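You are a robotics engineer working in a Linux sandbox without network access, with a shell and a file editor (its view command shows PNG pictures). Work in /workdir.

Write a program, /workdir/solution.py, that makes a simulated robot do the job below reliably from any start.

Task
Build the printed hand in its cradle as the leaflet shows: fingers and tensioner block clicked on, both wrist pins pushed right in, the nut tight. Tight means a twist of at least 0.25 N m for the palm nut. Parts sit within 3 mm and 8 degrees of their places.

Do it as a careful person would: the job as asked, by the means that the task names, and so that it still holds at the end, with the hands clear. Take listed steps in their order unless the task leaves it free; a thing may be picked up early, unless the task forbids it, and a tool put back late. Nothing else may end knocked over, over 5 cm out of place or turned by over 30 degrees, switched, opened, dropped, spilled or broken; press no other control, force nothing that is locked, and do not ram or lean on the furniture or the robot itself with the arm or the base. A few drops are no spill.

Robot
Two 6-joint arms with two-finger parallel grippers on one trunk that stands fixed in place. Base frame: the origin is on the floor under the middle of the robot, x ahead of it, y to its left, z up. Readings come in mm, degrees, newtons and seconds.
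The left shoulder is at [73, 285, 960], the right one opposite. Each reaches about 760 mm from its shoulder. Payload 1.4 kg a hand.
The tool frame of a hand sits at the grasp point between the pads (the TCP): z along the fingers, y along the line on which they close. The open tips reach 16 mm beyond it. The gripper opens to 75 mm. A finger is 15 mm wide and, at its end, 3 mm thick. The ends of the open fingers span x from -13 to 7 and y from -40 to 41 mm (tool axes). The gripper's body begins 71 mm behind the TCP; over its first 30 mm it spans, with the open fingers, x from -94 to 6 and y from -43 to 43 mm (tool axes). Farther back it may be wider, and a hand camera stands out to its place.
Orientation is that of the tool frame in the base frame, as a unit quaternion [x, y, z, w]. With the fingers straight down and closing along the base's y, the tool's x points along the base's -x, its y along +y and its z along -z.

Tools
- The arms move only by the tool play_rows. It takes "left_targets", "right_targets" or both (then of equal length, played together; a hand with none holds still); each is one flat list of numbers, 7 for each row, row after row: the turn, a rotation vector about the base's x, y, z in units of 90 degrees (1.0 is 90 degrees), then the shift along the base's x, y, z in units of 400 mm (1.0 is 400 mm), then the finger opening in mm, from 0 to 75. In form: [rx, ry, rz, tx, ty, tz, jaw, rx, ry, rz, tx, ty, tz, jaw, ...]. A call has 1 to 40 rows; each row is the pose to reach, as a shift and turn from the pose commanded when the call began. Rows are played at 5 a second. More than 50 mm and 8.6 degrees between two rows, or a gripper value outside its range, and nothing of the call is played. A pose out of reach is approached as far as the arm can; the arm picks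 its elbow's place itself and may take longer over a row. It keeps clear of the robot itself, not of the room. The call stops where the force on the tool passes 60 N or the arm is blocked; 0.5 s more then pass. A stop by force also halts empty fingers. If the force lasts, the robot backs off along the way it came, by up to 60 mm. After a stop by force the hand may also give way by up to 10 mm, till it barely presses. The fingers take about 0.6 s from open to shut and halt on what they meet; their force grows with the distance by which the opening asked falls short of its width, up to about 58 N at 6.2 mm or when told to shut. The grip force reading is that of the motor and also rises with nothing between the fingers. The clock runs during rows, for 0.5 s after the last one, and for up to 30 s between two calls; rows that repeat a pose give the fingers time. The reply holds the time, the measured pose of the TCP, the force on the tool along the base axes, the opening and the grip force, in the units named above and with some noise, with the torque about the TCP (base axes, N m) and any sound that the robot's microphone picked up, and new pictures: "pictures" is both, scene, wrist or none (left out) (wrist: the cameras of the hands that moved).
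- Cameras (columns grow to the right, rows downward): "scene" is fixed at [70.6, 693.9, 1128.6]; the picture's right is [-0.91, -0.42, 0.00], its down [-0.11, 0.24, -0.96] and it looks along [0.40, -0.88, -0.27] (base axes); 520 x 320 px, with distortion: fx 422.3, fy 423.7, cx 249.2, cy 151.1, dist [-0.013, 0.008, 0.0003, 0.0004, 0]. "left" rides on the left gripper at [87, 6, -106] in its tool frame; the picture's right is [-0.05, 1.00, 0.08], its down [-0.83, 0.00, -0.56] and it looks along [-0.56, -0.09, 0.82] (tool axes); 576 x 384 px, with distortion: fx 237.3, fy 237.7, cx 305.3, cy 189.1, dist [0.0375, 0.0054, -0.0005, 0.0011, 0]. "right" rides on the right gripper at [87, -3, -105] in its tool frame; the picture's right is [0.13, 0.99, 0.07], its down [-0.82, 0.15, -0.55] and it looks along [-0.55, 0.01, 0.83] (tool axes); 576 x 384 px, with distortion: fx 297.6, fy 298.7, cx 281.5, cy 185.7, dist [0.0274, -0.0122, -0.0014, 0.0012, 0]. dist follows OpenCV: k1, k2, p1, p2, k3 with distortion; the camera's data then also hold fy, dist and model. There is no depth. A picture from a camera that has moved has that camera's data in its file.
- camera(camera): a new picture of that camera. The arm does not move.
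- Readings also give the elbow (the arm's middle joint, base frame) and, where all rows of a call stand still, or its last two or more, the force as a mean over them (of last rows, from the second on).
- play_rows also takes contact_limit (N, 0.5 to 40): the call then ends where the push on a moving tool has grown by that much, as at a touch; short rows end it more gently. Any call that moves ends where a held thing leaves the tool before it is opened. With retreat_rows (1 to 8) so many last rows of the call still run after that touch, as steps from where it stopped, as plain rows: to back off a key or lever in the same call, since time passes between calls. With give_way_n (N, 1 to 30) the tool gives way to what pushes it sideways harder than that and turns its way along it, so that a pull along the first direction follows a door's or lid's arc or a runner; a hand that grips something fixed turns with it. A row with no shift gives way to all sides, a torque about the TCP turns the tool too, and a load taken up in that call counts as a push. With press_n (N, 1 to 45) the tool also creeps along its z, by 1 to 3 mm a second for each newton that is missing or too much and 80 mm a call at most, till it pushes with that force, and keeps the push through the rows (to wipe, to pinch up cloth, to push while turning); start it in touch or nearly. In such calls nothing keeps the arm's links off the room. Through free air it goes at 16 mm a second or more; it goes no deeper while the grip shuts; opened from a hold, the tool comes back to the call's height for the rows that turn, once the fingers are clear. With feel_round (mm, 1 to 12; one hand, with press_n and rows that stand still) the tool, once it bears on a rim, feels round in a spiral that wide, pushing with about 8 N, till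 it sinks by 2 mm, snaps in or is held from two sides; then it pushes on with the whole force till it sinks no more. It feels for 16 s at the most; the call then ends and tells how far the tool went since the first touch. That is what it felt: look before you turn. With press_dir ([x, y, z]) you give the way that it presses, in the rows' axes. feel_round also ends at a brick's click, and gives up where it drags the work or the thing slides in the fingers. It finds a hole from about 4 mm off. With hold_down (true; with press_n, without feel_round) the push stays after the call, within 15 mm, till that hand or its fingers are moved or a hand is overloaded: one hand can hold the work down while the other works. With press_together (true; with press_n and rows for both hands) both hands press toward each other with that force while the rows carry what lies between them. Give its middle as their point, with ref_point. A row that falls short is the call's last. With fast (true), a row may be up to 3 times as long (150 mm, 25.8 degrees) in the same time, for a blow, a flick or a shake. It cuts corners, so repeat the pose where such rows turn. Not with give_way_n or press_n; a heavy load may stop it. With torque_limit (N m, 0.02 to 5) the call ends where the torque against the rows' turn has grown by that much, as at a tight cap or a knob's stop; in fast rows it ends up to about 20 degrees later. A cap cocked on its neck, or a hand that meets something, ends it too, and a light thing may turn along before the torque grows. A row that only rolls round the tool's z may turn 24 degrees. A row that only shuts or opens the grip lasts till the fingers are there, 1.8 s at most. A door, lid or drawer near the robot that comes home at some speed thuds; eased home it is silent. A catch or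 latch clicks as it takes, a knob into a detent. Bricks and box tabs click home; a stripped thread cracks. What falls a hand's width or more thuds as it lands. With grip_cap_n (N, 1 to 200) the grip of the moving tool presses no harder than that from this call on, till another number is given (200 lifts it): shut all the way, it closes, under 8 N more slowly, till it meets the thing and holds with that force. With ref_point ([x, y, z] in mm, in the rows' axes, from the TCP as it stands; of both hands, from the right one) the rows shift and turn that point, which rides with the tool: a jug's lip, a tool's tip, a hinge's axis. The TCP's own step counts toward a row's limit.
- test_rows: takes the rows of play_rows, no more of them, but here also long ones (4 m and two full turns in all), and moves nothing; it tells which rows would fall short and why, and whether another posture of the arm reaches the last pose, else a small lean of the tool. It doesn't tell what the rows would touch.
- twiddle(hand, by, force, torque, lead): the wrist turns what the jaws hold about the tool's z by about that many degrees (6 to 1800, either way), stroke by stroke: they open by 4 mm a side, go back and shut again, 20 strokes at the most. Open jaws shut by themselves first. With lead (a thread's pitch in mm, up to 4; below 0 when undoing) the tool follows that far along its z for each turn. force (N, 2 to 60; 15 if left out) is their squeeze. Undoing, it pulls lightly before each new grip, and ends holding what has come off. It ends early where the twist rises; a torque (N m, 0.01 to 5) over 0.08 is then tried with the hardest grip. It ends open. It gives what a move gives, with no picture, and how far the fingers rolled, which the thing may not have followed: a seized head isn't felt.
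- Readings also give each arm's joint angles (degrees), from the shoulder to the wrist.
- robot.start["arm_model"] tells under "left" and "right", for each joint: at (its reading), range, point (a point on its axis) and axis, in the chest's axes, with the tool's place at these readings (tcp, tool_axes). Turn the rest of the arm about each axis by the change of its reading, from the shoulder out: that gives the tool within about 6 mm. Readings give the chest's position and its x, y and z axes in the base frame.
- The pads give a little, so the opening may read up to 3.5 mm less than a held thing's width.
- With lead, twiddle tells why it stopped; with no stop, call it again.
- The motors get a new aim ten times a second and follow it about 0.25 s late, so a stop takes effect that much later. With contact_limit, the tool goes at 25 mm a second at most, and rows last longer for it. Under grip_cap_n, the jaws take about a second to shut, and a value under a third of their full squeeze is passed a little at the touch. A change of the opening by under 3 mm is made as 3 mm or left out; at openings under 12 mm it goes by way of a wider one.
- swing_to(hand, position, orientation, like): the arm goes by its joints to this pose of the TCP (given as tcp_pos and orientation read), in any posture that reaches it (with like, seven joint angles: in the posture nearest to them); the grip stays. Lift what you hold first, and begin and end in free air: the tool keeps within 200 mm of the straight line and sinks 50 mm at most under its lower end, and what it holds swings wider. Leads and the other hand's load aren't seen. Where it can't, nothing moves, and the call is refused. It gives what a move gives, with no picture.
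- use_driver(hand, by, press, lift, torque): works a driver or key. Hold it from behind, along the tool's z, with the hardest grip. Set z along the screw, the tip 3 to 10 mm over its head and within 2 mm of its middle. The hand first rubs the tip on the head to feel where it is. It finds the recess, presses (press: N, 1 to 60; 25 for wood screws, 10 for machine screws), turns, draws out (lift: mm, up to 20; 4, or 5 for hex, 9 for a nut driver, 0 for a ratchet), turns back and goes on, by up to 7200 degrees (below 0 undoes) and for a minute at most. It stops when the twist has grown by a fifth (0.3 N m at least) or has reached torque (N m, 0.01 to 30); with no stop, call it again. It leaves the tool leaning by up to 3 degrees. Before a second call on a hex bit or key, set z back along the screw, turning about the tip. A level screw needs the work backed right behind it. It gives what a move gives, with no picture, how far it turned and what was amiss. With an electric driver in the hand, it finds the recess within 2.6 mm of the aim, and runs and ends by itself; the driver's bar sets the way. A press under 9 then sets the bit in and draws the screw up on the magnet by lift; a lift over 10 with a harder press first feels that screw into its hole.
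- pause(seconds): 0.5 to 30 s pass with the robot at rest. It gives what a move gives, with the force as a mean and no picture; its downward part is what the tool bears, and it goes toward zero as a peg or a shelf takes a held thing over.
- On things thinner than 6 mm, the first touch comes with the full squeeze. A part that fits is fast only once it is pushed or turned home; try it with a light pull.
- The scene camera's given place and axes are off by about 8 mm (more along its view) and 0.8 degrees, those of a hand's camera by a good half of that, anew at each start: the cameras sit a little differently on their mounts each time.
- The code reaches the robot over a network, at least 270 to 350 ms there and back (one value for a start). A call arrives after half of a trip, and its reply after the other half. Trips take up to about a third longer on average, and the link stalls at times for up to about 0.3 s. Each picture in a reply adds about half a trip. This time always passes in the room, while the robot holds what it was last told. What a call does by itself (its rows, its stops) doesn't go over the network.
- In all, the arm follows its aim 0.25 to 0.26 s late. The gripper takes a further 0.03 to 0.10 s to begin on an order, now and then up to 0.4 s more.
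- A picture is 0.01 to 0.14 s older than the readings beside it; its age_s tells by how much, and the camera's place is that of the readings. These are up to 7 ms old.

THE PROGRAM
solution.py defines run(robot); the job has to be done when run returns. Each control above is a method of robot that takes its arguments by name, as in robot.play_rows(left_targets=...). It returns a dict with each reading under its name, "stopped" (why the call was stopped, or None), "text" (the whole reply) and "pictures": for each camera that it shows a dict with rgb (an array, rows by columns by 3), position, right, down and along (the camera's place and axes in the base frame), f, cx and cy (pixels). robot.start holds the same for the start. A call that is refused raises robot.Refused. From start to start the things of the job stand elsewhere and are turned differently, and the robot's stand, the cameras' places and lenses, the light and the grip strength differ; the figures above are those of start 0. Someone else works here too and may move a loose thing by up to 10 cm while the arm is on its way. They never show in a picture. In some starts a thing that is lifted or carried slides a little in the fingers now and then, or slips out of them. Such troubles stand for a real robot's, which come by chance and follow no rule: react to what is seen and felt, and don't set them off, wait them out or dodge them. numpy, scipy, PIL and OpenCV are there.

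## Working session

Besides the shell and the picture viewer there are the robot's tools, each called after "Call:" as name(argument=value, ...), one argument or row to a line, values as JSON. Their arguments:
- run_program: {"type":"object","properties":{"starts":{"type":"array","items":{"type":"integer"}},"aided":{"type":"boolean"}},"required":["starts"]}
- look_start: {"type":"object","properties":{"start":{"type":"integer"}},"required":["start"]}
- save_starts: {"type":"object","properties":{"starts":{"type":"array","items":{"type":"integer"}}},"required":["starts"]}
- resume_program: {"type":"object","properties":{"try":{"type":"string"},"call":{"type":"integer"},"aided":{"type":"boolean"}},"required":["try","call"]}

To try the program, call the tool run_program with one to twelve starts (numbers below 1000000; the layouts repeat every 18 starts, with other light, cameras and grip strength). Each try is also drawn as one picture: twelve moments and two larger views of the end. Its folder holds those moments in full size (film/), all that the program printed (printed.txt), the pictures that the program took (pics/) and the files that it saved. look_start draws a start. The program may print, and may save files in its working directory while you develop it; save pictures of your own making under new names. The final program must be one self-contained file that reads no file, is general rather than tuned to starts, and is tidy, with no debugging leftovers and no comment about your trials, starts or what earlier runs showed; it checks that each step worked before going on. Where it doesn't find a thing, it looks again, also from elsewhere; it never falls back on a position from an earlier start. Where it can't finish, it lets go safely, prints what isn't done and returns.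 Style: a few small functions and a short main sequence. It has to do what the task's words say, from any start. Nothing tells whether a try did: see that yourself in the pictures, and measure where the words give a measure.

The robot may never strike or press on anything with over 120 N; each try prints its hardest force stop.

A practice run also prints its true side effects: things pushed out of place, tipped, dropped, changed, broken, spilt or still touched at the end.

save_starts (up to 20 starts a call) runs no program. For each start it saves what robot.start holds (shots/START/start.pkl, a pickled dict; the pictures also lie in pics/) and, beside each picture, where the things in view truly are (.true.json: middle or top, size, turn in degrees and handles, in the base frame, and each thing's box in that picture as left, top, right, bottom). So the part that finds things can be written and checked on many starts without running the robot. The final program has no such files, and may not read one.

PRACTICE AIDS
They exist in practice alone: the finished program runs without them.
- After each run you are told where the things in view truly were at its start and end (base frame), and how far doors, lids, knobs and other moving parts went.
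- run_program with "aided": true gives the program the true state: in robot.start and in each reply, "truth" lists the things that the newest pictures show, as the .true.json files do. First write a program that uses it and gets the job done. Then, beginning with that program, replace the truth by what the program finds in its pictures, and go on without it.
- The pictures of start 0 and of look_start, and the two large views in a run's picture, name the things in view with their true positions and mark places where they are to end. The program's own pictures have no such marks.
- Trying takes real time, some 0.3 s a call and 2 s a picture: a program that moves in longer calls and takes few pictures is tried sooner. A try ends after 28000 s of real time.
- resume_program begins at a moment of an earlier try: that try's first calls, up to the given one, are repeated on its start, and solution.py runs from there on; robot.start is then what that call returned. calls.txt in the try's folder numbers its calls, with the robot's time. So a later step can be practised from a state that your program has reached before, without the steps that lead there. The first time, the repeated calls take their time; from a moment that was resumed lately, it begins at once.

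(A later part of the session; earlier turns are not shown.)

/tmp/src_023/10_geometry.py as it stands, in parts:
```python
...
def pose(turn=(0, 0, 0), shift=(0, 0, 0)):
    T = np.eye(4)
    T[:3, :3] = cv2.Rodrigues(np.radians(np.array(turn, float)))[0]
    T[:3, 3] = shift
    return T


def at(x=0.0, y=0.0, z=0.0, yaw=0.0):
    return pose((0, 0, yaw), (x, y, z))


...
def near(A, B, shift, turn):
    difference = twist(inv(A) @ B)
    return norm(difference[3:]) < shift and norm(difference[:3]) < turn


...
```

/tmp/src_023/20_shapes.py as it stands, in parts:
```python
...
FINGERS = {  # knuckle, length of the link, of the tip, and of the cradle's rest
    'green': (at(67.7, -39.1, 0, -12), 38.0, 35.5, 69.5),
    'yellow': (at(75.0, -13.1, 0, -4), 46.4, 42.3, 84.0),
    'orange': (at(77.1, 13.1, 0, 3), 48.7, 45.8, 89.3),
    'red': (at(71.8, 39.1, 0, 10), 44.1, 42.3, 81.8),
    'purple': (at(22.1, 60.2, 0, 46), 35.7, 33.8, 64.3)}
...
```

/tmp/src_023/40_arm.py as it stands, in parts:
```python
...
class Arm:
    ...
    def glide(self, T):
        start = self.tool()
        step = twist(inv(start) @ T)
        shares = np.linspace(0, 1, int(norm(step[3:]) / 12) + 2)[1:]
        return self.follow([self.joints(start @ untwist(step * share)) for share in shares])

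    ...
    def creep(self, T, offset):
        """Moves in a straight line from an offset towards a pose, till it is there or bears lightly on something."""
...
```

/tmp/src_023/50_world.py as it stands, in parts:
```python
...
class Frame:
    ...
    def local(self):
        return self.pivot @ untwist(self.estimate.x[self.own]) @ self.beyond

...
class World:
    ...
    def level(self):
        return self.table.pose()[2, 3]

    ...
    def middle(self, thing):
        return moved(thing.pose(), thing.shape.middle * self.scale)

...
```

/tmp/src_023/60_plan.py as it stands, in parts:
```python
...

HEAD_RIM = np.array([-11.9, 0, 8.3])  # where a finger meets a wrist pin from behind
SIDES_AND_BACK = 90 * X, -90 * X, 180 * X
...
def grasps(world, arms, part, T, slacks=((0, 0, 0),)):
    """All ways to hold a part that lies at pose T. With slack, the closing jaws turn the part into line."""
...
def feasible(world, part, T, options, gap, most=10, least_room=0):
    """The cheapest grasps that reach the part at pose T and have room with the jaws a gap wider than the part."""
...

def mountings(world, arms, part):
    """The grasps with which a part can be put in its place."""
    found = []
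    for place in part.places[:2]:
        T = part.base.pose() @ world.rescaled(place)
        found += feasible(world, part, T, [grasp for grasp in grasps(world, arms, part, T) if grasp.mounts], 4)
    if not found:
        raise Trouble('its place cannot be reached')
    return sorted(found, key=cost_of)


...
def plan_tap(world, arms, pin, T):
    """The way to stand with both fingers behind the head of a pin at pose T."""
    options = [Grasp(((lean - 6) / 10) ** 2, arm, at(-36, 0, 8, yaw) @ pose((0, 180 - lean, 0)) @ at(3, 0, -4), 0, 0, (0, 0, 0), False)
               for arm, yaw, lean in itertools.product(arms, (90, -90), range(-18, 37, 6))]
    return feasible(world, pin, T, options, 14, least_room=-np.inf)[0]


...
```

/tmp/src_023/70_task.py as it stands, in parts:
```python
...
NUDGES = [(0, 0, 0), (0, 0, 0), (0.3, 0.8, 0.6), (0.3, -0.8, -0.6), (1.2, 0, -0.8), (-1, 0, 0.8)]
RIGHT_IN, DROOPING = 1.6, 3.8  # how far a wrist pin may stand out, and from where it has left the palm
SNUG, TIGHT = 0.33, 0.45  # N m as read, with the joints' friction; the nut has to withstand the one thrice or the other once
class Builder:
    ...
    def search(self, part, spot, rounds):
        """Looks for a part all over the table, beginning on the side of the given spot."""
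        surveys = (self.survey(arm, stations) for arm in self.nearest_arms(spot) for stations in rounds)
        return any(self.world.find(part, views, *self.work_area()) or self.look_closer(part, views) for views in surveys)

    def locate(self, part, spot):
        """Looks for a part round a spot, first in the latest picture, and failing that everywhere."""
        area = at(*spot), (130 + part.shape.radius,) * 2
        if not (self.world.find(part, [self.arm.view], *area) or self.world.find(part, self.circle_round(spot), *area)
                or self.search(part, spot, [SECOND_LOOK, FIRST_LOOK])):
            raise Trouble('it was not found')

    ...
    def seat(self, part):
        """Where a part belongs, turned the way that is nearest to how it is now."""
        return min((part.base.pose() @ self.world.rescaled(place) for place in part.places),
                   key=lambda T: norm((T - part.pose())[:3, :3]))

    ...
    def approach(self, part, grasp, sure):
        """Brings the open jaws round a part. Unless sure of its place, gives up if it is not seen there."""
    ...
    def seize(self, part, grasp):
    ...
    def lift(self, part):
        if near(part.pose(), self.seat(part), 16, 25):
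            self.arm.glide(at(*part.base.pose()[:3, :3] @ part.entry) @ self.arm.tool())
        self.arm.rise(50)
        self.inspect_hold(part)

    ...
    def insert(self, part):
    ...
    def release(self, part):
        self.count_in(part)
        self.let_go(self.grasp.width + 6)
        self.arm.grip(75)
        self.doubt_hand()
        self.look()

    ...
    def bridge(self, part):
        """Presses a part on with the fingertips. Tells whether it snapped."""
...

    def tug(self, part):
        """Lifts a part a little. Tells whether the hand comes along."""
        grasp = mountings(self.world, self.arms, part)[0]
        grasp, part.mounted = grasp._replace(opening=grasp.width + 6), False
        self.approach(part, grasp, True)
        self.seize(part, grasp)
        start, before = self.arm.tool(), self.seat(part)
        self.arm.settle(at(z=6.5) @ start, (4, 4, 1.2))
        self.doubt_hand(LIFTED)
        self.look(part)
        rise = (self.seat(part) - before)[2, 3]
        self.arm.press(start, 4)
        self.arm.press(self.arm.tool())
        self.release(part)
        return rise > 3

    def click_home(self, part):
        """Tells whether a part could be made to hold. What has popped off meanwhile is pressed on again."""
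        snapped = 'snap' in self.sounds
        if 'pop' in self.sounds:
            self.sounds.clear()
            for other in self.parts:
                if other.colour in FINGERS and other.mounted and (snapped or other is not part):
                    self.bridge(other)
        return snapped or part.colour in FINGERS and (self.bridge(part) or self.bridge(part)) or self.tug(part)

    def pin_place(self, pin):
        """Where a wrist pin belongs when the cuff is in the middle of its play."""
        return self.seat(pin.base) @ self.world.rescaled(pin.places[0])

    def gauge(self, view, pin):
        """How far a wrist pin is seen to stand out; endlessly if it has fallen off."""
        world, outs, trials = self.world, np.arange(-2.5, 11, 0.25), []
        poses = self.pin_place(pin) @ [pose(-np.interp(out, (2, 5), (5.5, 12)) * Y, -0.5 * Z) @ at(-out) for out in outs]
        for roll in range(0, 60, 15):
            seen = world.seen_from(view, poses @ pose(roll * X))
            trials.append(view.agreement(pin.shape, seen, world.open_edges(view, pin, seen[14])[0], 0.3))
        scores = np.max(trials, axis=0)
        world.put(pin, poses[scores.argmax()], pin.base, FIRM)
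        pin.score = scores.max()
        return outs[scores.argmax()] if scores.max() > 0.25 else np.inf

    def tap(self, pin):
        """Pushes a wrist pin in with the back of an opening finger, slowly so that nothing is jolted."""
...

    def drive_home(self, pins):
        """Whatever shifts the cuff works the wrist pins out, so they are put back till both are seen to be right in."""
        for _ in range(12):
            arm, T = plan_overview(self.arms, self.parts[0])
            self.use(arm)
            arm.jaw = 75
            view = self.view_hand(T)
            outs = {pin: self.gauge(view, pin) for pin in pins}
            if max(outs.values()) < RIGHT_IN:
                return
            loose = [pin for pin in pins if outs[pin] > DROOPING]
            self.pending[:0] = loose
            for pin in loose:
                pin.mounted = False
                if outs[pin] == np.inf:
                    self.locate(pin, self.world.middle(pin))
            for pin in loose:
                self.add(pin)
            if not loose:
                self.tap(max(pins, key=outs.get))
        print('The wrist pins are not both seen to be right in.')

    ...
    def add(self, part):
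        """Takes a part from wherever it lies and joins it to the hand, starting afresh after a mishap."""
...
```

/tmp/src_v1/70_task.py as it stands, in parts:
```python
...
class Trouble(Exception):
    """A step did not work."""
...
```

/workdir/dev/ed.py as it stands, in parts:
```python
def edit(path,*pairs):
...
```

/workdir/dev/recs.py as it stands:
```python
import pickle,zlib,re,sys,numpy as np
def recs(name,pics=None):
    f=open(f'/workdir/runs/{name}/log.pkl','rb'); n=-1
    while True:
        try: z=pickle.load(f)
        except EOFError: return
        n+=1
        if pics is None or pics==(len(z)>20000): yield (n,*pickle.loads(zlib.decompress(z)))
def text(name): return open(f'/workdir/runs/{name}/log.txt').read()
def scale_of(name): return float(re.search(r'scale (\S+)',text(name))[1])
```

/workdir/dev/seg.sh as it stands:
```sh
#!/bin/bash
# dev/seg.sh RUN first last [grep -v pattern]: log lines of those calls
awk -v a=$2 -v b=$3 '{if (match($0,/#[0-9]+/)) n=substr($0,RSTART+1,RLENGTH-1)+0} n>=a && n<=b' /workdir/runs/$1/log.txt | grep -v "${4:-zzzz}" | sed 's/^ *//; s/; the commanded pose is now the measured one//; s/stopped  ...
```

```bash
cd /workdir && cat dev/pins.py; cat dev/harness.py | head -120; ls runs | grep 023
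```

```text
# python3 dev/pins.py RUN a b : truth of pins/cuff/palm per picture, in the cradle's frame
import sys; sys.path.insert(0,'/workdir/dev')
from recs import *
name,a,b=sys.argv[1],int(sys.argv[2]),int(sys.argv[3]); g=np.array(re.search(r'level \S+ \[(\S+) (\S+) (\S+) (\S+)',text(name)).groups(),float); c=g[:3]; e=np.exp(-1j*np.radians(g[3]))
for n,nm,kw,r in recs(name,True):
    if n>b: break
    if n<a: continue
    out=[]
    for t in r.get('truth',[]):
        w=t['name'].split()[-1]; d=t['centre']-c; z=(d[0]+1j*d[1])*e
        if w in ('pin','cuff','palm') and np.linalg.norm(d)<130: out.append((w,z.imag,'%s %.0f %.1f %.0f/%s'%(w,z.real,z.imag,d[2],t.get('tilt') if w=='pin' else '%.0f,%s'%(t['yaw'],t.get('tilt')))))
    print(n,' | '.join(o[2] for o in sorted(out)))


# ================= development harness
import pickle, sys, time, traceback, zlib
np.set_printoptions(suppress=True, precision=1, linewidth=200)
_run = run; ONLY = None
def _f(v, p=1): return '[' + ' '.join('%.*f' % (p, x) for x in v) + ']'
class Enough(BaseException): pass
class Logged:
    def __init__(s, robot):
        s.r, s.start, s.Refused, s.n, s.truth = robot, robot.start, robot.Refused, 0, None
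        s.f = None if getattr(robot, 'replay', 0) == 1 else open('log.pkl', 'wb'); s.put('start', {}, robot.start)
    def put(s, name, kw, r):
        if s.f: pickle.dump(zlib.compress(pickle.dumps((name, kw, r)), 1), s.f); s.f.flush()
    def __getattr__(s, name):
        def call(**kw):
            if s.n > 2100 or time.time() - T0 > 5400: raise Enough()
            r = getattr(s.r, name)(**kw); s.n += 1; s.put(name, kw, r); s.last = r
            if r.get('truth') and r.get('pictures'): s.truth = r['truth']
            extra = [l for l in r['text'].split('\n') if not l.startswith(('t:', 'left_', 'right_', 'chest', 'left joints', 'right joints', 'picture', 'truth', 'stops so'))] if name != 'camera' else []
            o = {k: v for k, v in kw.items() if 'targets' not in k and k != 'press_dir'}
            if extra:
                h = kw.get('hand') or ('left' if 'left_targets' in kw else 'right')
                print(f'    #{s.n} {name} F={r.get(h + "_ft_force")} w={r.get(h + "_opening")}', ' | '.join(extra)[:300])
            return r
        return call
def _wrap(owner, name, after):
    f = getattr(owner, name) if owner else globals()[name]
    def g(*a, **k):
        out = f(*a, **k); after(out, *a); return out
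    setattr(owner, name, g) if owner else globals().__setitem__(name, g)
def _truth(w, p):
    if not LOG.truth or not p.frame: return ''
    m = w.middle(p); t = min(LOG.truth, key=lambda t: norm(np.array(t['centre']) - m) + 30 * (p.name.split()[-1] not in t['name']))
    return f"| true {_f(np.array(t['centre']) - m)} {t['yaw']:.0f} {t.get('tilt')}" if p.name.split()[-1] in t['name'] else ''
def _pose(T): return _f(np.r_[T[:3, 3], yaw_of(T), np.degrees(np.arccos(np.clip(T[2, 2], -1, 1)))], 0)
def _plan(out, w, arms, p, c):
    g, relay = out
    print(f'#{LOG.n} t={time.process_time():.0f} PLAN {p.name} at', _pose(p.pose()), *([g.arm.side, 'cost %.0f w %.0f' % (g.cost, g.width), 'lean %.0f' % np.degrees(np.arcsin(-(p.pose() @ g.hold)[2, 0])), g.slack if any(g.slack) else ''] if g else ['NONE']), '' if relay is None else f'relay {_pose(relay)}')
_wrap(None, 'plan', _plan)
_wrap(World, 'find', lambda out, w, t, views, *a: len(views) < 18 and print(f'  #{LOG.n} find {t.name} {len(views)}v {t.score:.2f}', _pose(t.pose()) if out else 'NOT FOUND', _truth(w, t)))
def _track(out, w, v, t, *a):
    t.seen = out
    if out:
        a, b = moved(out.pose, t.shape.middle), moved(w.seen_from(v, t.pose()), t.shape.middle)
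        t.news = 'e=%.2f c=%.2f lat %.1f ray %.1f rot %.1f' % (out.edges, out.colours, norm(np.cross(a, unit(b))), norm(a) - norm(b), norm(twist(inv(out.pose) @ w.seen_from(v, t.pose()))[:3]))
    else: t.news = 'unseen'
_wrap(World, 'track', _track)
_wrap(Builder, 'confirm', lambda out, b, p: print(f'  #{LOG.n} confirm {out} {p.news}', _truth(b.world, p)))
_wrap(Builder, 'inspect_hold', lambda out, b, p, *a: print(f'  #{LOG.n} hold w={b.arm.opening} {p.news}', _f(twist(p.frame.local() @ b.grasp.hold)), _truth(b.world, p)))
def _off(b, p): return _f(twist(inv(b.seat(p)) @ p.pose()))
_wrap(Builder, 'lower', lambda out, b, p, *a: print(f'  #{LOG.n} LOWER {p.name}', _off(b, p), 'base', _off(b, p.base) if p.base is not b.cradle else ''))
_wrap(Builder, 'mount', lambda out, b, p, *a: print(f'  #{LOG.n} RESULT {p.name} {p.news}', _off(b, p), _truth(b.world, p)))
_wrap(Builder, 'fasten', lambda out, b, p: print(f'  #{LOG.n} FAST {p.name} True real={time.time() - T0:.0f}'))
_wrap(None, 'plan_bridge', lambda out, *a: print(f'  #{LOG.n} BRIDGE', out[0].side, '[%.0f]' % out[2], _f(out[0].joints(out[1]), 0)))
_wrap(Builder, 'wind', lambda out, b, c, w: print(f'  #{LOG.n} WIND {out:.2f} z={b.parts[13].places[0][2, 3]:.1f}', *TQ) or TQ.clear()); TQ = []
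_wrap(Arm, 'turn', lambda out, arm, poses, *a: TQ.append('%d:%.0f/%.0f' % (len(poses), 100 * arm.torque[2], norm((arm.tool() - poses[-1])[:3, 3]))))
def _press(out, arm, T, force=0, *a):
    if force > 4.5: print(f'      #{LOG.n} press {force:.0f}', _f(arm.force, 0), _f(arm.torque, 2), _f(twist(inv(T) @ arm.tool())), *map(str.upper, arm.sounds))
_wrap(Arm, 'press', _press)
T0 = time.time()
_add = Builder.add
def _add2(b, p):
    if p.base is not b.cradle and not p.base.mounted or ONLY and not any(word in p.name for word in ONLY): return
    try: return _add(b, p)
    except Trouble: print('NOT DONE', p.name)
    except Exception: traceback.print_exc(file=sys.stdout); raise Enough()
    if b.grasp: b.recover(p)
_dh = Builder.drive_home
Builder.drive_home = lambda b, pins: all(p.mounted for p in pins) and _dh(b, pins)
_wrap(Builder, 'gauge', lambda out, b, v, p: print(f'  #{LOG.n} GAUGE {p.name} {out:.1f} e={p.score:.2f}', 'cuff', _off(b, p.base), _truth(b.world, p)))
_wrap(Builder, 'tap', lambda out, b, p: print(f'  #{LOG.n} TAP {p.name}'))
_wrap(Builder, 'tug', lambda out, b, p: print(f'  #{LOG.n} TUG {p.name} {out}'))
Builder.add = _add2
_wrap(Builder, 'take_stock', lambda out, b: print('STOCK scale %.3f level %.1f' % (b.world.scale, b.world.level), _pose(b.cradle.pose()), _pose(b.world.things[-1].pose()), ' '.join('%.2f' % p.score if p.frame else 'NO:' + p.name for p in b.parts)))
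_wrap(Builder, '__init__', lambda out, b, *a: globals().__setitem__('B', b))
def run(robot):
    global LOG
    LOG = Logged(robot); out = sys.stdout
    if LOG.f: sys.stdout = open('log.txt', 'w', buffering=1)
    try: _run(LOG)
    except Enough: print('ENOUGH Error')
    except Exception: traceback.print_exc(file=sys.stdout)
    finally: sys.stdout = out
023_start39
023_start41
023_start42
023_start44
023_start45
023_start47
023_start48
023_start49
023_start50
023_start51
023_start52
023_start53
```

```bash
cd /workdir && cat > /tmp/p2.py <<'E'
import sys; sys.path.insert(0,'/workdir/dev')
from recs import *
import os
for name in sorted(d for d in os.listdir('/workdir/runs') if d.startswith('023')):
    tx=text(name)
    g=np.array(re.search(r'scale (\S+) level \S+ \[(\S+) (\S+) (\S+) (\S+)',tx).groups(),float); s=g[0]; c=g[1:4]; e=np.exp(-1j*np.radians(g[4]))
    m=re.search(r'#(\d+) LOWER first wrist',tx); m2=re.search(r'#(\d+) GAUGE',tx)
    if not m or not m2: continue
    a,b=int(m.group(1)),int(m2.group(1))
    marks={int(x.group(1)):x.group(2)[0]+x.group(3)[0] for x in re.finditer(r'#(\d+) (LOWER|RESULT|GAUGE) (first|second)',tx)}
    row=[]; last=None
    for n,nm,kw,r in recs(name,True):
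        if n>b: break
        if n<a or not r.get('truth'): continue
        o={}
        for t in r['truth']:
            w=t['name'].split()[-1]; d=t['centre']-c; z=(d[0]+1j*d[1])*e
            if w=='pin' and abs(z.real+24*s)<8 and abs(z.imag)<60 and d[2]<20: o['A' if z.imag<0 else 'B']='%.0f/%d'%(abs(z.imag)-38.4*s,t['tilt']-90)
            if w=='cuff': o['c']='%.0f'%z.imag
        k=' '.join(o.get(x,'-') for x in 'AcB')
        if k!=last and ('A' in o or 'B' in o) or n in marks: row.append('%s%s'%(marks.get(n,'')+':' if n in marks else '',k)); last=k
    print(name[-2:],' | '.join(row))
E
python3 /tmp/p2.py
```

```text
39 Lf:11/-3 -0 - | 13/-2 -0 - | 22/-2 -0 - | Lf:-1/-1 -0 - | Rf:-0/5 -0 - | -0/5 -0 25/-1 | Ls:1/5 -1 -0/0 | Rs:1/5 -1 1/6 | Gs:1/5 -1 1/6
41 Lf:-2/0 0 - | Rf:1/6 1 - | Ls:2/8 1 1/1 | Rs:3/6 1 2/5 | Gs:3/6 1 2/5
42 Lf:0/4 0 - | Rf:-1/5 0 - | -1/5 0 24/0 | Ls:1/6 0 3/-1 | Rs:1/6 0 4/11 | Gs:1/6 0 4/11
44 Lf:2/-1 -1 - | Rf:1/5 -1 - | 1/5 -1 24/2 | Ls:2/6 -1 1/3 | Rs:2/6 -1 1/6 | Gs:2/6 -1 1/6
45 Lf:-2/-1 2 - | Rf:-1/5 2 - | -1/5 2 25/-1 | Ls:-0/6 1 3/-1 | Rs:1/7 1 3/7 | Gs:1/7 1 3/7
47 Lf:1/3 0 - | Rf:-0/5 0 - | Ls:3/6 -1 12/-1 | 3/6 -1 13/0 | 3/6 -1 23/-1 | Ls:5/10 -1 -2/0 | Rs:6/13 0 -1/5 | Gs:6/13 0 -1/5
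48 Lf:7/-1 -1 - | 19/-1 -1 - | Lf:1/-2 -1 - | Rf:1/5 -1 - | - -1 24/-2 | Ls:5/7 -2 3/-3 | - -1 13/-2 | Ls:- -2 5/-1 | - -1 17/-1 | Ls:- -2 2/-3 | - -2 17/-3 | - -2 23/-3 | Ls:- -2 13/-4 | - -2 15/-3 | - -2 23/-3 | Ls:- -2 -3/-2 | Rs:- -2 -1/6 | Gs:- -2 -1/6
49 Lf:-1/1 1 - | Rf:-0/5 1 - | Ls:3/7 0 2/1 | Rs:3/7 0 3/7 | Gs:3/7 0 3/7
50 Lf:0/0 -0 - | Rf:1/5 -0 - | - -0 23/3 | Ls:- -1 3/1 | Rs:- -0 3/7 | Gs:6/13 -0 3/7
51 Lf:0/-2 -1 - | Rf:2/5 -1 - | Ls:2/6 -1 0/-2 | Rs:3/6 -2 0/7 | Gs:3/6 -2 0/7
52 Lf:3/2 -1 - | Rf:2/6 -1 - | Ls:5/8 -2 -0/-1 | Rs:5/8 -2 1/6 | Gs:5/8 -2 1/6
53 Lf:1/0 0 - | Rf:1/5 0 - | Ls:2/8 -1 -1/0 | Rs:3/6 -1 -1/5 | Gs:3/6 -1 -1/5
```

```bash
cd /workdir; cat src/50_world.py
```

```text
# ---------------------------------------------------------------- what has been seen

HUES = {'purple': (265, 35), 'red': (357, 16), 'orange': (21, 14), 'yellow': (47, 16), 'green': (125, 55),
        'blue': (222, 25), 'pink': (335, 20), 'brass': (43, 18)}
# How far a pose may be off: turns about x, y and z, then shifts.
ON_TABLE, ON_CRADLE = (0.5, 0.5, 30, 50, 50, 0.3), (6, 6, 30, 50, 50, 1.5)
IN_PLACE, LIFTED = (0.4, 0.4, 1.5, 1.5, 1, 0.4), (3, 3, 1.5, 1.5, 1, 6)
GRIPPED, SLIPPED = (2, 3, 2, 1, 0.7, 1), (3, 15, 3, 6, 1, 6)
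FIRM, LOOSE = (4, 4, 5, 5, 5, 5), (6, 6, 10, 20, 20, 20)


class Estimate:
    """Robust least squares over everything seen so far."""

    def __init__(self):
        self.x, self.spread, self.facts = np.zeros(0), np.zeros(0), []

    def unknowns(self, *spread):
        self.x, self.spread = np.r_[self.x, np.zeros(len(spread))], np.r_[self.spread, spread]
        return np.arange(len(self.x))[-len(spread):]

    def learn(self, index, misfit):
        """Notes that misfit(), six numbers that depend on the given unknowns, should vanish."""
        now, slopes = misfit(), np.zeros((6, len(index)))
        for column, i in enumerate(index):
            self.x[i] += 0.01
            slopes[:, column] = (misfit() - now) / 0.01
            self.x[i] -= 0.01
        self.facts.append((slopes.ravel(), np.tile(index, 6), [len(index)] * 6, now - slopes @ self.x[index]))

    def solve(self):
        slopes, columns, counts, base = map(np.concatenate, zip(*self.facts))
        slopes = sparse.csr_matrix((slopes, columns, np.r_[0, np.cumsum(counts)]), (len(base), len(self.x)))
        for tolerance in (1000, 100, 20, 20):
            misfit = ((base + slopes @ self.x).reshape(-1, 6) ** 2).sum(1)
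            weighted = slopes.T @ sparse.diags(np.repeat(1 / (1 + misfit / tolerance), 6))
            self.x = spsolve((weighted @ slopes + sparse.diags(self.spread ** -2)).tocsc(), -weighted @ base)


class Frame:
    """A pose that hangs on another one, with six unknown corrections about a pivot."""

    def __init__(self, estimate, parent, base, spread, pivot=None):
        self.estimate, self.parent, self.base, self.own = estimate, parent, base, estimate.unknowns(*spread)
        self.pivot = base if pivot is None else at(*pivot)
        self.beyond = inv(self.pivot) @ base

    def unknowns(self):
        return np.r_[self.parent.unknowns(), self.own] if self.parent else self.own

    def local(self):
        return self.pivot @ untwist(self.estimate.x[self.own]) @ self.beyond

    def pose(self):
        return self.parent.pose() @ self.local() if self.parent else self.local()


class Posture:
    """Where an arm's tool truly is at given joint readings."""

    def __init__(self, arm, q):
        self.unknowns, self.pose = arm.unknowns, functools.partial(arm.real, q)


class Hand:
    """An arm's tool as it stood for its latest picture: what a held thing hangs on."""

    def __init__(self, arm):
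        self.arm = arm

    def unknowns(self):
        return self.arm.view.tool.unknowns()

    def pose(self):
        return self.arm.view.tool.pose()


class View(Picture):
    """A picture of a hand camera, with the gripper blanked out and its grey used to balance the colours."""

    def __init__(self, arm, data, opening):
        super().__init__(data)
        self.arm = arm
        q = inverse(inv(arm.foot.base) @ camera_pose(data) @ inv(arm.bracket.base))
        self.stretch = ramp(q[2], 45, 20) ** 2  # the readings are least true with the elbow nearly straight
        self.tool = Frame(arm.estimate, Posture(arm, q), np.eye(4), np.repeat([0.15 + self.stretch / 3, 0.6 + 6 * self.stretch], 3))
        gripper = np.zeros(self.free.shape, np.uint8)
        for corners, _ in jaw_solids(arm.side, opening) + [(box(-94, 2, -48, 48, -110, -70), 'own')]:
            cv2.fillConvexPoly(gripper, cv2.convexHull(np.int32(self.pixels(moved(inv(arm.bracket.pose()), corners)))), 1)
        self.free &= cv2.dilate(gripper, np.ones((7, 7))) == 0
        grey = np.median(unit(self.rgb[gripper > 0] + 2.0), axis=0)
        hsv = cv2.cvtColor(cv2.GaussianBlur(np.float32(self.rgb / grey), (0, 0), 0.8), cv2.COLOR_RGB2HSV)
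        self.hsv = np.float16(hsv / (1, 1, np.median(hsv[self.free, 2])))

    def camera(self):
        return self.tool.pose() @ self.arm.bracket.pose()

    def likeness(self, colour, pixels):
        """How much the given pixels look like a colour, from 0 to 1."""
        hue, saturation, value = np.moveaxis(np.float32(self.read(self.hsv, pixels)), -1, 0)
        if colour == 'black':
            return ramp(value, 1.0, 0.4) * ramp(saturation * value, 0.3, 0.1)
        if colour == 'white':
            return ramp(value, 0.5, 1.2) * ramp(saturation, 0.35, 0.08)
        if colour == 'grey':
            return ramp(saturation, 0.35, 0.15)
        middle, width = HUES[colour]
        return np.exp(-(((hue - middle + 180) % 360 - 180) / width) ** 2) * ramp(saturation, 0.1, 0.8 if 0 < middle < 60 else 0.6)


class Thing:
    def __init__(self, name, colour, solids, spacing=1.2):
        self.name, self.colour, self.shape, self.frame = name, colour, Shape(solids, spacing), None
        self.rests = [self.touching(at())]
        self.least_score = {'white': 0.38, 'black': 0.27, 'brass': 0.27}.get(colour, 0.19)

    def touching(self, T):
        """A pose like T in which the thing just touches the ground."""
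        return at(z=-moved(T, self.shape.corners)[:, 2].min()) @ T

    def unknowns(self):
        return self.frame.unknowns()

    def pose(self):
        return self.frame.pose()


def nearest_rest(rests, T):
    return max(rests, key=lambda rest: rest[2, :3] @ T[2, :3])


class Sighting:
    """A thing fitted into one view. Its pose is the camera's view of it, in the kit's units."""

    def __init__(self, view, thing, guess, index, spread=LOOSE):
        self.view, self.thing, shape = view, thing, thing.shape
        self.pose, self.firmness = view.fit(shape, guess, index, spread)
        self.edges = view.agreement(shape, [self.pose], index, 0.3)[0]
        pixels = view.pixels(moved(self.pose, shape.skin))
        shown = view.shows(pixels) & ~shape.hides(inv(self.pose)[:3, 3], shape.skin)
        matches = [view.likeness(colour, pixels[shown & (shape.skin_paints == paint)])
                   for paint, colour in (('own', thing.colour), ('black', 'black'))]
        self.colours = min([match.mean() for match in matches if len(match) > 4], default=0)
        self.score = self.edges * np.sqrt(self.colours)


class World:
    def __init__(self, things):
        self.estimate, self.things = Estimate(), things
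        self.table = Frame(self.estimate, None, at(400, 0, 742), (0.01, 0.01, 0.01, 0.01, 0.01, 12))
        self.size = self.estimate.unknowns(6)

    @property
    def scale(self):
        return 0.95 + self.estimate.x[self.size[0]] / 100

    @property
    def level(self):
        return self.table.pose()[2, 3]

    def rescaled(self, T, power=1):
        T = np.array(T)
        T[..., :3, 3] *= self.scale ** power
        return T

    def seen_from(self, view, T):
        return self.rescaled(inv(view.camera()) @ T, -1)

    def floor(self, spot):
        """The height of what a thing would lie on at a spot: the table or the cradle."""
        cradle, column = self.things[0], np.array([(*spot[:2], self.level + height) for height in range(20)])
        if not cradle.frame:
            return self.level
        inside = cradle.shape.depths(moved(inv(cradle.pose()), column) / self.scale).min(1) < 0.5
        return column[inside, 2].max(initial=self.level)

    def middle(self, thing):
        return moved(thing.pose(), thing.shape.middle * self.scale)

    def distances(self, points, part=None, part_pose=None):
        """How far points are from the known things, up to 15 mm. A part may be taken to lie at another pose."""
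        distances = np.full(len(points), 15.0)
        for thing in self.things:
            if thing.frame:
                inside = moved(inv(part_pose if thing is part else thing.pose()), points) / self.scale
                close = norm(inside - thing.shape.middle, axis=1) < thing.shape.radius + 15
                if close.any():
                    distances[close] = np.minimum(distances[close], thing.shape.depths(inside[close]).min(1))
        return distances

    def hidden(self, view, points, skip=None, margin=-0.3):
        """Which points lie behind a thing whose place is known."""
        hidden, eye = np.zeros(len(points), bool), view.camera()[:3, 3]
        rays = unit(points - eye)
        for thing in self.things:
            if thing.frame and thing is not skip:
                close = ~hidden & (norm(np.cross(rays, self.middle(thing) - eye), axis=1) < thing.shape.radius + 5)
                if close.any():
                    inward = inv(thing.pose())
                    hidden[close] = thing.shape.hides(moved(inward, eye) / self.scale,
                                                     moved(inward, points[close]) / self.scale, margin)
        return hidden

    def open_edges(self, view, thing, seen):
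        """The edge points of a thing that a view shows, and their share of those that face it."""
        index = thing.shape.edges(inv(seen)[:3, 3])
        points = moved(seen, thing.shape.points[index])
        shown = view.shows(view.pixels(points)) & (points[:, 2] > 20)
        shown[shown] = ~self.hidden(view, moved(view.camera(), points[shown] * self.scale), thing)
        return index[shown], shown.sum() / max(len(index), 1)

    def accept(self, sighting):
        view, frame = sighting.view, sighting.thing.frame
        ray = sighting.pose[:3, :3].T @ moved(sighting.pose, sighting.thing.shape.middle)
        doubt = inv(sighting.firmness + np.eye(6) * 1e-4) + np.diag([12 / sighting.thing.shape.radius] * 3 + [0.25] * 3) ** 2
        doubt[3:, 3:] += np.outer(ray, ray) * (0.6 / sighting.thing.shape.radius) ** 2
        weight = np.linalg.cholesky(inv(doubt)).T
        index = np.unique(np.r_[view.tool.unknowns(), view.arm.bracket.own, frame.unknowns(), self.size])
        self.estimate.learn(index, lambda: weight @ twist(inv(sighting.pose) @ self.seen_from(view, frame.pose())))

    def put(self, thing, T, parent, spread, pivot=None):
        """Hangs a thing on a parent at about pose T. The spread is meant along the parent's axes."""
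        local = inv(parent.pose()) @ T
        thing.frame = Frame(self.estimate, parent, local, spread, local[:3, 3] if pivot is None else pivot)

    def track(self, view, thing, doubt=3, least=0.35, spread=LOOSE):
        """The thing as a view shows it within doubt of where it is expected; None if too little of it is in sight."""
        seen = self.seen_from(view, thing.pose())
        middle = moved(seen, thing.shape.middle)
        if middle[2] < 0.45 * norm(middle) - thing.shape.radius or norm(middle) > 400 + 3 * thing.shape.radius:
            return None
        index, share = self.open_edges(view, thing, seen)
        if share >= least:
            steps = around(doubt, max(norm(middle) / 220, doubt / 20))
            poses = shifted(seen, steps, steps)
            seen = poses[view.agreement(thing.shape, poses, index[::len(index) // 200 + 1], 1.2).argmax()]
            index, share = self.open_edges(view, thing, seen)
        return Sighting(view, thing, seen, index, spread) if share >= least else None

    def spots(self, views, thing, centre, reach):
        """Places on the table where the views show a patch of a thing's colour, the clearest first."""
        x, y = np.meshgrid(around(reach[0], 3), around(reach[1], 3))
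        points = moved(centre, np.dstack([x, y, 0 * x]))
        points[..., 2] = self.level + 0.6 * np.ptp(thing.shape.corners[:, 2])
        window = np.ones((int(thing.shape.radius / 3) * 2 + 3,) * 2)
        total, weights = np.zeros(x.shape), np.full(x.shape, 0.1)
        for view in views:
            seen = moved(inv(view.camera()), points)
            pixels, distance = view.pixels(seen), norm(seen, axis=2)
            shown = view.shows(pixels) & (seen[..., 2] > 20) & (distance < 500 + 2 * thing.shape.radius)
            like = np.ones(x.shape, np.float32)
            like[shown] = view.likeness(thing.colour, pixels[shown])
            weight = shown * (300 / distance) ** 2
            total += weight * cv2.morphologyEx(like, cv2.MORPH_TOPHAT, window)
            weights += weight
        like = np.subtract(*[cv2.GaussianBlur(total / weights, (0, 0), thing.shape.radius / k) for k in (10, 3)])
        peaks = (like == cv2.dilate(like, window)) & (like > 0.03)
        return points[peaks][np.argsort(-like[peaks])]

    def witnesses(self, views, thing, spot):
        """The views that show a spot and what lies around it, the nearest first."""
        ring = spot + prism(np.vstack([circle(0, 0, k * thing.shape.radius, 6) for k in (0.3, 0.7)]), 0, 0)
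        shares = [(view.shows(view.pixels(moved(inv(view.camera()), ring))) & ~self.hidden(view, ring, thing, 1)).mean()
                  for view in views]
        ranked = [(norm(view.camera()[:3, 3] - spot) / share ** 2, view) for view, share in zip(views, shares) if share > 0.7]
        return [view for distance, view in sorted(ranked, key=lambda pair: pair[0]) if distance < 550 + 3 * thing.shape.radius]

    def examine(self, view, thing, spot, rests):
        """The best sighting of a thing that lies near a spot."""
        shape, floor, sightings = thing.shape, self.floor(spot), []
        steps = around(4 + shape.radius / 4, max(norm(spot - view.camera()[:3, 3]) / 160, shape.radius / 20))
        for rest in rests:
            lying, scores, guesses = self.rescaled(at(*-moved(rest, shape.middle)[:2]) @ rest), [], []
            for yaw in range(0, 360, 10):
                poses = self.seen_from(view, shifted(at(*spot[:2], floor, yaw) @ lying, steps, steps))
                agreement = view.agreement(shape, poses, shape.edges(inv(poses[len(poses) // 2])[:3, 3], 200), 1.2)
                scores.append(agreement.max())
                guesses.append(poses[agreement.argmax()])
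            peaks = scores * (scores >= np.maximum(np.roll(scores, 1), np.roll(scores, -1)))
            sightings += [Sighting(view, thing, guesses[i], shape.edges(inv(guesses[i])[:3, 3], 600))
                          for i in np.argsort(-peaks)[:3]]
        best = max(sightings, key=lambda sighting: sighting.score)
        return min((sighting for sighting in sightings if sighting is best or sighting.score > 0.7 * best.score),
                   key=lambda sighting: view.unexplained(shape, sighting.pose, moved(best.pose, shape.middle)))

    def find(self, thing, views, centre, reach):
        """Looks for a thing within reach (x, y) of a pose on the table. Tells whether it was found."""
        best, tried, rests = (thing.least_score, None, []), 0, thing.rests if thing.touched else thing.rests[:1]
        for spot in self.spots(views, thing, centre, reach)[:80]:
            witnesses = self.witnesses(views, thing, spot)[:4] if tried < 8 else []
            tried += bool(witnesses)
            for view in witnesses[:2]:
                self.put(thing, self.grounded(self.examine(view, thing, spot, rests), rests), self.table, ON_TABLE)
                sightings = list(filter(None, (self.track(view, thing, 4, 0.6, FIRM) for view in witnesses)))
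                score = sum(sighting.score for sighting in sightings) / (len(sightings) + 0.2)
                best = max(best, (score, thing.frame, sightings), key=lambda trial: trial[0])
        thing.score, thing.frame, sightings = best
        for sighting in sightings:
            self.accept(sighting)
        self.estimate.solve()
        return bool(sightings)

    def lying(self, thing, T, rests):
        """The pose in which a thing comes to lie when it is let go at pose T."""
        rest, middle = self.rescaled(nearest_rest(rests, T)), thing.shape.middle * self.scale
        spot = moved(T, middle)
        return at(*spot[:2], self.floor(spot), yaw_of(T @ inv(rest))) @ at(*-moved(rest, middle)[:2]) @ rest

    def grounded(self, sighting, rests):
        """The lying pose that looks most like a sighting."""
        camera, thing = sighting.view.camera(), sighting.thing
        T, middle = camera @ self.rescaled(sighting.pose), thing.shape.middle * self.scale
        ray, drop = moved(T, middle) - camera[:3, 3], moved(self.lying(thing, T, rests) - T, middle)[2]
        return self.lying(thing, at(*ray * drop / ray[2]) @ T, rests)

    def calibrate(self, views, things):
        """Learns the arms' errors, the table's height and the kit's size from parts that several views show."""
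        sightings, known = [], len(self.estimate.facts)
        for thing in things:
            found = [self.examine(view, thing, spot, thing.rests[:1]) for view in views
                     for spot in self.spots([view], thing, at(450, -100), (330, 800))[:2] if self.witnesses([view], thing, spot)]
            best = max(found, key=lambda sighting: sighting.score, default=None)
            if best and best.score > 0.25:
                self.put(thing, self.grounded(best, thing.rests[:1]), self.table, ON_TABLE)
                sightings += [sighting for sighting in found if sighting.score > 0.6 * best.score
                              and near(self.grounded(sighting, thing.rests[:1]), thing.pose(), 80, 20)]
        for _ in range(3):
            del self.estimate.facts[known:]
            for sighting in sightings:
                self.accept(sighting)
            self.estimate.solve()

    def find_fixture(self, thing, views, centre, reach, exact=True):
        """Finds a large thing by its outline, within reach (x, y, turn) of a pose on the table."""
        for step, blur in ((8, 4), (2, 1.2)):
            poses = np.vstack([shifted(centre @ at(yaw=yaw), around(reach[0], step), around(reach[1], step))
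                               for yaw in around(reach[2], step / 2)])
            scores = 0
            for view in views:
                seen = self.seen_from(view, poses @ self.rescaled(thing.rests[0]))
                index = thing.shape.edges(inv(seen[len(seen) // 2])[:3, 3], 150)
                scores += view.agreement(thing.shape, seen, index, blur)
            centre, reach = poses[scores.argmax()], (12, 12, 6)
        self.put(thing, centre @ self.rescaled(thing.rests[0]), self.table, (0.1, 0.1, 10, 30, 30, 1))
        sightings = [sighting for view in views if (sighting := self.track(view, thing, 3, 0.25)) and sighting.edges > 0.2]
        for sighting in sightings if exact else []:
            self.accept(sighting)
        self.estimate.solve()
        return len(sightings) > 1
```

```bash
cd /workdir && W=150 dev/seg.sh 023_start50 280 400 | head -50; echo; W=150 dev/seg.sh 023_start47 355 420 | head -30
```

```text
#281 find second wrist pin 8v 0.27 NOT FOUND 
#288 find second wrist pin 3v 0.27 NOT FOUND 
#295 find second wrist pin 3v 0.36 [147 243 749 -180 0] 
#295 t=74 PLAN second wrist pin at [147 243 749 -180 0] left cost 4 w 17 lean -36  
#297 confirm False e=0.12 c=0.66 lat 9.7 ray -2.1 rot 1.0 
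#297 find second wrist pin 1v 0.27 NOT FOUND 
#304 find second wrist pin 3v 0.32 [221 317 749 -9 0] 
#304 t=76 PLAN second wrist pin at [221 317 749 -9 0] left cost 0 w 17 lean -18  relay [390 398 749 90 0]
#306 confirm False e=0.26 c=0.00 lat 9.4 ray 2.2 rot 2.6 
#306 find second wrist pin 1v 0.27 NOT FOUND 
#312 find second wrist pin 3v 0.27 NOT FOUND 
#329 find second wrist pin 8v 0.31 [614 310 749 92 0] 
#329 t=82 PLAN second wrist pin at [614 310 749 92 0] left cost 16 w 17 lean -12 (-12, 0, 0) relay [449 422 749 -75 0]
#333 confirm True e=0.42 c=0.11 lat 5.0 ray 1.0 rot 1.1 
#336 confirm False e=0.26 c=0.24 lat 0.5 ray 1.3 rot 1.4 
#336 find second wrist pin 1v 0.27 NOT FOUND 
#342 find second wrist pin 3v 0.27 NOT FOUND 
#361 find second wrist pin 8v 0.27 NOT FOUND 
#368 find second wrist pin 3v 0.27 NOT FOUND 
#386 find second wrist pin 9v 0.27 NOT FOUND 
#393 find second wrist pin 3v 0.27 NOT FOUND 
#399 find second wrist pin 3v 0.27 NOT FOUND 

#358 RESULT first wrist pin e=0.04 c=0.06 lat 7.4 ray 0.1 rot 1.0 [0.0 0.0 0.0 0.0 0.0 -0.0] | true [-1.5 5.8 -5.7] -97 90
#358 FAST first wrist pin True real=736
#361 GAUGE first wrist pin inf e=0.07 cuff [0.0 0.0 0.0 -0.0 -0.0 0.0] | true [-1.3 8.3 -5.1] -97 90
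#361 GAUGE second wrist pin inf e=0.03 cuff [0.0 0.0 0.0 -0.0 -0.0 0.0] | true [-9.3 -65.9 -5.5] -97 90
#361 find first wrist pin 1v 0.27 NOT FOUND 
#367 find first wrist pin 3v 0.27 NOT FOUND 
#386 find first wrist pin 8v 0.27 NOT FOUND 
#393 find first wrist pin 3v 0.27 NOT FOUND 
#400 find first wrist pin 3v 0.27 NOT FOUND 
#418 find first wrist pin 9v 0.27 NOT FOUND 
```

```bash
cd /workdir && W=150 dev/seg.sh 023_start50 218 282 | head -30; python3 dev/pins.py 023_start50 218 282 | uniq -f1 | head -20; echo; W=150 dev/seg.sh 023_start47 285 358 'hold' | head -30;  python3 dev/pins.py 023_start47 285 370 | uniq -f1 | head -20
```

```text
#219 confirm True e=0.44 c=0.90 lat 0.5 ray 2.9 rot 2.4 | true [0.2 0.0 -0.3] -43 103
#223 confirm True e=0.45 c=0.97 lat 0.2 ray 3.0 rot 0.6 | true [0.2 -0.0 -0.2] -43 103
#228 hold w=16.0 e=0.28 c=0.91 lat 1.5 ray -1.6 rot 2.7 [-0.0 0.0 0.0 0.5 0.0 0.7] | true [-0.5 0.5 -0.1] -40 102
#230 hold w=16.0 e=0.47 c=0.91 lat 0.5 ray -0.7 rot 1.2 [0.3 -0.4 -0.4 0.2 -0.1 0.5] | true [-0.7 0.7 0.1] -3 90
#234 hold w=15.8 e=0.47 c=0.93 lat 0.2 ray -0.1 rot 1.3 [0.1 0.1 -0.1 0.1 -0.2 0.4] | true [0.6 0.1 -0.3] -2 90
#250 hold w=15.8 e=0.39 c=0.46 lat 2.1 ray -2.9 rot 3.4 [1.5 0.1 -0.1 0.2 0.3 0.4] | true [-0.2 0.9 0.3] -1 90
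#250 LOWER first wrist pin [2.0 -0.4 0.2 0.2 -0.1 -1.2] base [-0.1 0.3 0.5 0.4 -0.3 0.2]
#255 RESULT first wrist pin e=0.39 c=0.47 lat 0.4 ray -0.0 rot 1.0 [-0.0 -0.0 -0.2 0.6 -0.2 -0.0] | true [-0.1 -0.5 -0.5] -19 96
#255 FAST first wrist pin True real=619
#257 GAUGE first wrist pin -0.5 e=0.41 cuff [-0.0 -0.5 0.3 1.1 -0.0 0.1] | true [0.5 -0.2 -0.8] -19 96
#257 GAUGE second wrist pin inf e=0.16 cuff [-0.0 -0.5 0.3 1.1 -0.0 0.1] | true [-2.1 -69.5 -0.4] -19 96
#257 find second wrist pin 1v 0.27 NOT FOUND 
#263 find second wrist pin 3v 0.27 NOT FOUND 
#281 find second wrist pin 8v 0.27 NOT FOUND 
219 cuff -63 -0.2 26/-92,0 | palm 23 9.8 19/-92,0 | pin -22 -40.8 13/103
228 cuff -64 0.8 60/-93,21 | palm 23 9.8 19/-92,0 | pin -23 -40.8 61/102
230 cuff -63 -0.2 26/-92,0 | palm 23 9.8 19/-92,0 | pin -23 -57.8 59/90
234 cuff -63 -0.2 26/-92,0 | palm 23 9.8 19/-92,0 | pin -21 -58.8 16/90
250 cuff -63 -0.2 26/-92,0 | palm 23 9.8 19/-92,0 | pin -22 -33.8 14/90
255 cuff -63 -0.2 26/-92,0 | palm 23 9.8 19/-92,0 | pin -22 -34.8 14/96
257 cuff -63 -0.2 26/-92,0 | palm 23 9.8 19/-92,0 | pin -22 -34.8 14/96 | pin -37 120.8 -8/49
259 cuff -63 -0.2 26/-92,0 | palm 23 9.8 19/-92,0 | pin -22 -34.8 14/96
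261 cuff -63 -0.2 26/-92,0 | palm 23 9.8 19/-92,0 | pin -22 -34.8 14/96 | pin -37 120.8 -8/49
263 cuff -63 -0.2 26/-92,0 | palm 23 9.8 19/-92,0 | pin -37 120.8 -8/49
265 cuff -63 -0.2 26/-92,0 | palm 23 9.8 19/-92,0
276 cuff -63 -0.2 26/-92,0 | palm 23 9.8 19/-92,0 | pin -22 -34.8 14/96 | pin -37 120.8 -8/49
279 cuff -63 -0.2 26/-92,0 | palm 23 9.8 19/-92,0

#285 RESULT second wrist pin e=0.51 c=0.53 lat 2.9 ray -0.5 rot 1.9 [-0.0 0.0 -0.2 0.1 0.2 -0.0] | true [-0.8 0.0 -0.8] 59 95
#285 FAST second wrist pin True real=642
#288 GAUGE first wrist pin 5.0 e=0.50 cuff [-0.4 0.2 0.1 0.3 -1.2 0.2] | true [-0.9 0.0 -1.0] 132 103
#288 GAUGE second wrist pin -0.2 e=0.41 cuff [-0.4 0.2 0.1 0.3 -1.2 0.2] | true [-0.4 -0.9 -1.1] 59 95
#288 t=73 PLAN first wrist pin at [475 108 767 83 12] left cost 6 w 18 lean 0  relay [470 378 745 90 0]
#290 confirm True e=0.40 c=0.71 lat 0.7 ray 2.1 rot 2.0 | true [-0.7 -0.7 -0.9] 132 103
#293 confirm True e=0.43 c=0.67 lat 0.2 ray -0.0 rot 2.4 | true [-0.5 -0.8 -1.0] 132 103
#308 t=75 PLAN first wrist pin at [470 378 745 90 0] left cost 8 w 18 lean -6  
#310 confirm False e=0.13 c=0.45 lat 6.5 ray 0.7 rot 0.5 | true [-3.0 -12.0 -0.7] -102 90
#310 find first wrist pin 1v 0.43 [466 367 745 80 0] | true [0.2 -1.2 -0.6] -102 90
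#310 t=76 PLAN first wrist pin at [466 367 745 80 0] left cost 8 w 18 lean -6  
#312 confirm True e=0.53 c=0.99 lat 0.2 ray 2.1 rot 1.3 | true [0.3 -1.0 -0.6] -102 90
#315 confirm True e=0.52 c=0.97 lat 0.3 ray 0.2 rot 2.3 | true [0.5 -1.2 -0.6] -102 90
#338 LOWER first wrist pin [0.2 0.2 -0.1 -2.7 3.7 -0.2] base [0.1 0.0 0.5 0.3 0.3 0.0]
#353 LOWER first wrist pin [-0.0 0.0 0.2 0.3 -0.5 0.9] base [0.0 0.0 0.0 -0.0 -0.0 0.0]
#358 RESULT first wrist pin e=0.04 c=0.06 lat 7.4 ray 0.1 rot 1.0 [0.0 0.0 0.0 0.0 0.0 -0.0] | true [-1.5 5.8 -5.7] -97 90
#358 FAST first wrist pin True real=736
285 cuff -65 0.2 26/-97,0 | palm 23 9.5 18/-97,0 | pin -24 -41.7 12/103 | pin -22 34.9 13/95
301 cuff -62 -1.5 48/-99,24 | palm 28 2.9 38/-100,25 | pin -20 -44.4 52/102 | pin -16 32.5 54/87
303 
322 pin -6 -70.0 54/89
325 pin -21 -57.5 15/93
338 pin -27 -38.0 14/93
340 pin -26 -54.1 14/93
344 pin -24 -60.8 15/94
353 pin -23 -35.6 15/94
358 pin -25 -30.8 8/90
```

```bash
cd /workdir && grep -n "def near" -A4 src/10_geometry.py && cat > /tmp/e1.py <<'E'
import sys; sys.path.insert(0,'/workdir/dev')
from ed import edit
edit('src/60_plan.py', ("np.array([-11.9, 0, 8.3])", "np.array([-12.7, 0, 8.3])"))
edit('src/70_task.py',
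("RIGHT_IN, DROOPING = 1.6, 3.8", "RIGHT_IN, DROOPING = 1.6, 3.4"),
('''        if near(part.pose(), self.seat(part), 16, 25):
            self.arm.glide''', '''        if near(part.pose(), self.seat(part), 180, 12):
            self.arm.glide'''),
('''    def tug(self, part):
        """Lifts a part a little. Tells whether the hand comes along."""
        grasp = mountings(self.world, self.arms, part)[0]
        grasp, part.mounted = grasp._replace(opening=grasp.width + 6), False
        self.approach(part, grasp, True)
        self.seize(part, grasp)
''', '''    def regrip(self, part):
        """Takes hold of a part where it sits on the hand."""
        options = [grasp for grasp in grasps(self.world, self.arms, part, part.pose()) if grasp.mounts]
        grasp, part.mounted = cheapest(feasible(self.world, part, part.pose(), options, 6, least_room=-3)), False
        self.approach(part, grasp, True)
        self.seize(part, grasp)

    def tug(self, part):
        """Lifts a part a little. Tells whether the hand comes along."""
        self.regrip(part)
'''),
("        return rise > 3\n", "        return rise > 3 or 'snap' in self.sounds\n"),
("snapped or part.colour in FINGERS and (self.bridge(part) or self.bridge(part)) or self.tug(part)", "snapped or self.bridge(part) or self.bridge(part) or self.tug(part)"),
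("scores.max() > 0.25", "scores.max() > 0.19"),
('''    def drive_home(self, pins):''', '''    def level(self, pin):
        """Raises the head of a wrist pin that hangs in the cuff alone, and slides it in."""
        self.regrip(pin)
        T, way = self.pin_place(pin) @ inv(pin.frame.local()), self.pin_place(pin)[:3, 0]
        offset = way * (way @ (pin.pose() - self.pin_place(pin))[:3, 3])
        self.arm.glide(at(*offset) @ T)
        self.arm.creep(T, offset)
        self.release(pin)

    def drive_home(self, pins):'''),
('''        for _ in range(12):
            arm, T = plan_overview''', '''        tapped = None
        for _ in range(16):
            arm, T = plan_overview'''),
(("            loose = [pin for pin in pins if outs[pin] > DROOPING]", "        print('The wrist pins"),
'''            pin = min(pins, key=lambda pin: (outs[pin] < RIGHT_IN, outs[pin] > DROOPING, abs(outs[pin] - DROOPING)))
            if outs[pin] == np.inf:
                pin.mounted = False
                self.pending.insert(0, pin)
                self.locate(pin, self.world.middle(pin))
                self.add(pin)
            elif outs[pin] > DROOPING - (pin is tapped):
                self.level(pin)
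            else:
                self.tap(pin)
            tapped = pin
'''))
edit('src/60_plan.py', ('''def mountings(world, arms, part):''', '''def cheapest(options):
    if not options:
        raise Trouble('it cannot be reached')
    return options[0]


def mountings(world, arms, part):'''),
("    return feasible(world, pin, T, options, 14, least_room=-np.inf)[0]", "    return cheapest(feasible(world, pin, T, options, 14, least_room=-np.inf))"))
E
python3 /tmp/e1.py; sed -n '/def level/,/def wind/p' src/70_task.py; cat dev/ed.py
```

```text
50:def near(A, B, shift, turn):
51-    difference = twist(inv(A) @ B)
52-    return norm(difference[3:]) < shift and norm(difference[:3]) < turn
53-
54-
    def level(self, pin):
        """Raises the head of a wrist pin that hangs in the cuff alone, and slides it in."""
        self.regrip(pin)
        T, way = self.pin_place(pin) @ inv(pin.frame.local()), self.pin_place(pin)[:3, 0]
        offset = way * (way @ (pin.pose() - self.pin_place(pin))[:3, 3])
        self.arm.glide(at(*offset) @ T)
        self.arm.creep(T, offset)
        self.release(pin)

    def drive_home(self, pins):
        """Whatever shifts the cuff works the wrist pins out, so they are put back till both are seen to be right in."""
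        tapped = None
        for _ in range(16):
            arm, T = plan_overview(self.arms, self.parts[0])
            self.use(arm)
            arm.jaw = 75
            view = self.view_hand(T)
            outs = {pin: self.gauge(view, pin) for pin in pins}
            if max(outs.values()) < RIGHT_IN:
                return
            pin = min(pins, key=lambda pin: (outs[pin] < RIGHT_IN, outs[pin] > DROOPING, abs(outs[pin] - DROOPING)))
            if outs[pin] == np.inf:
                pin.mounted = False
                self.pending.insert(0, pin)
                self.locate(pin, self.world.middle(pin))
                self.add(pin)
            elif outs[pin] > DROOPING - (pin is tapped):
                self.level(pin)
            else:
                self.tap(pin)
            tapped = pin
        print('The wrist pins are not both seen to be right in.')

    def wind(self, centre, width):
def edit(path,*pairs):
    path='/workdir/'+path; s=open(path).read()
    for old,new in pairs:
        if isinstance(old,tuple):
            a=s.index(old[0]); b=s.index(old[1],a) if old[1] else len(s); s=s[:a]+new+s[b:]
        else:
            assert s.count(old)==1,(path,old,s.count(old)); s=s.replace(old,new)
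    open(path,'w').write(s)
```

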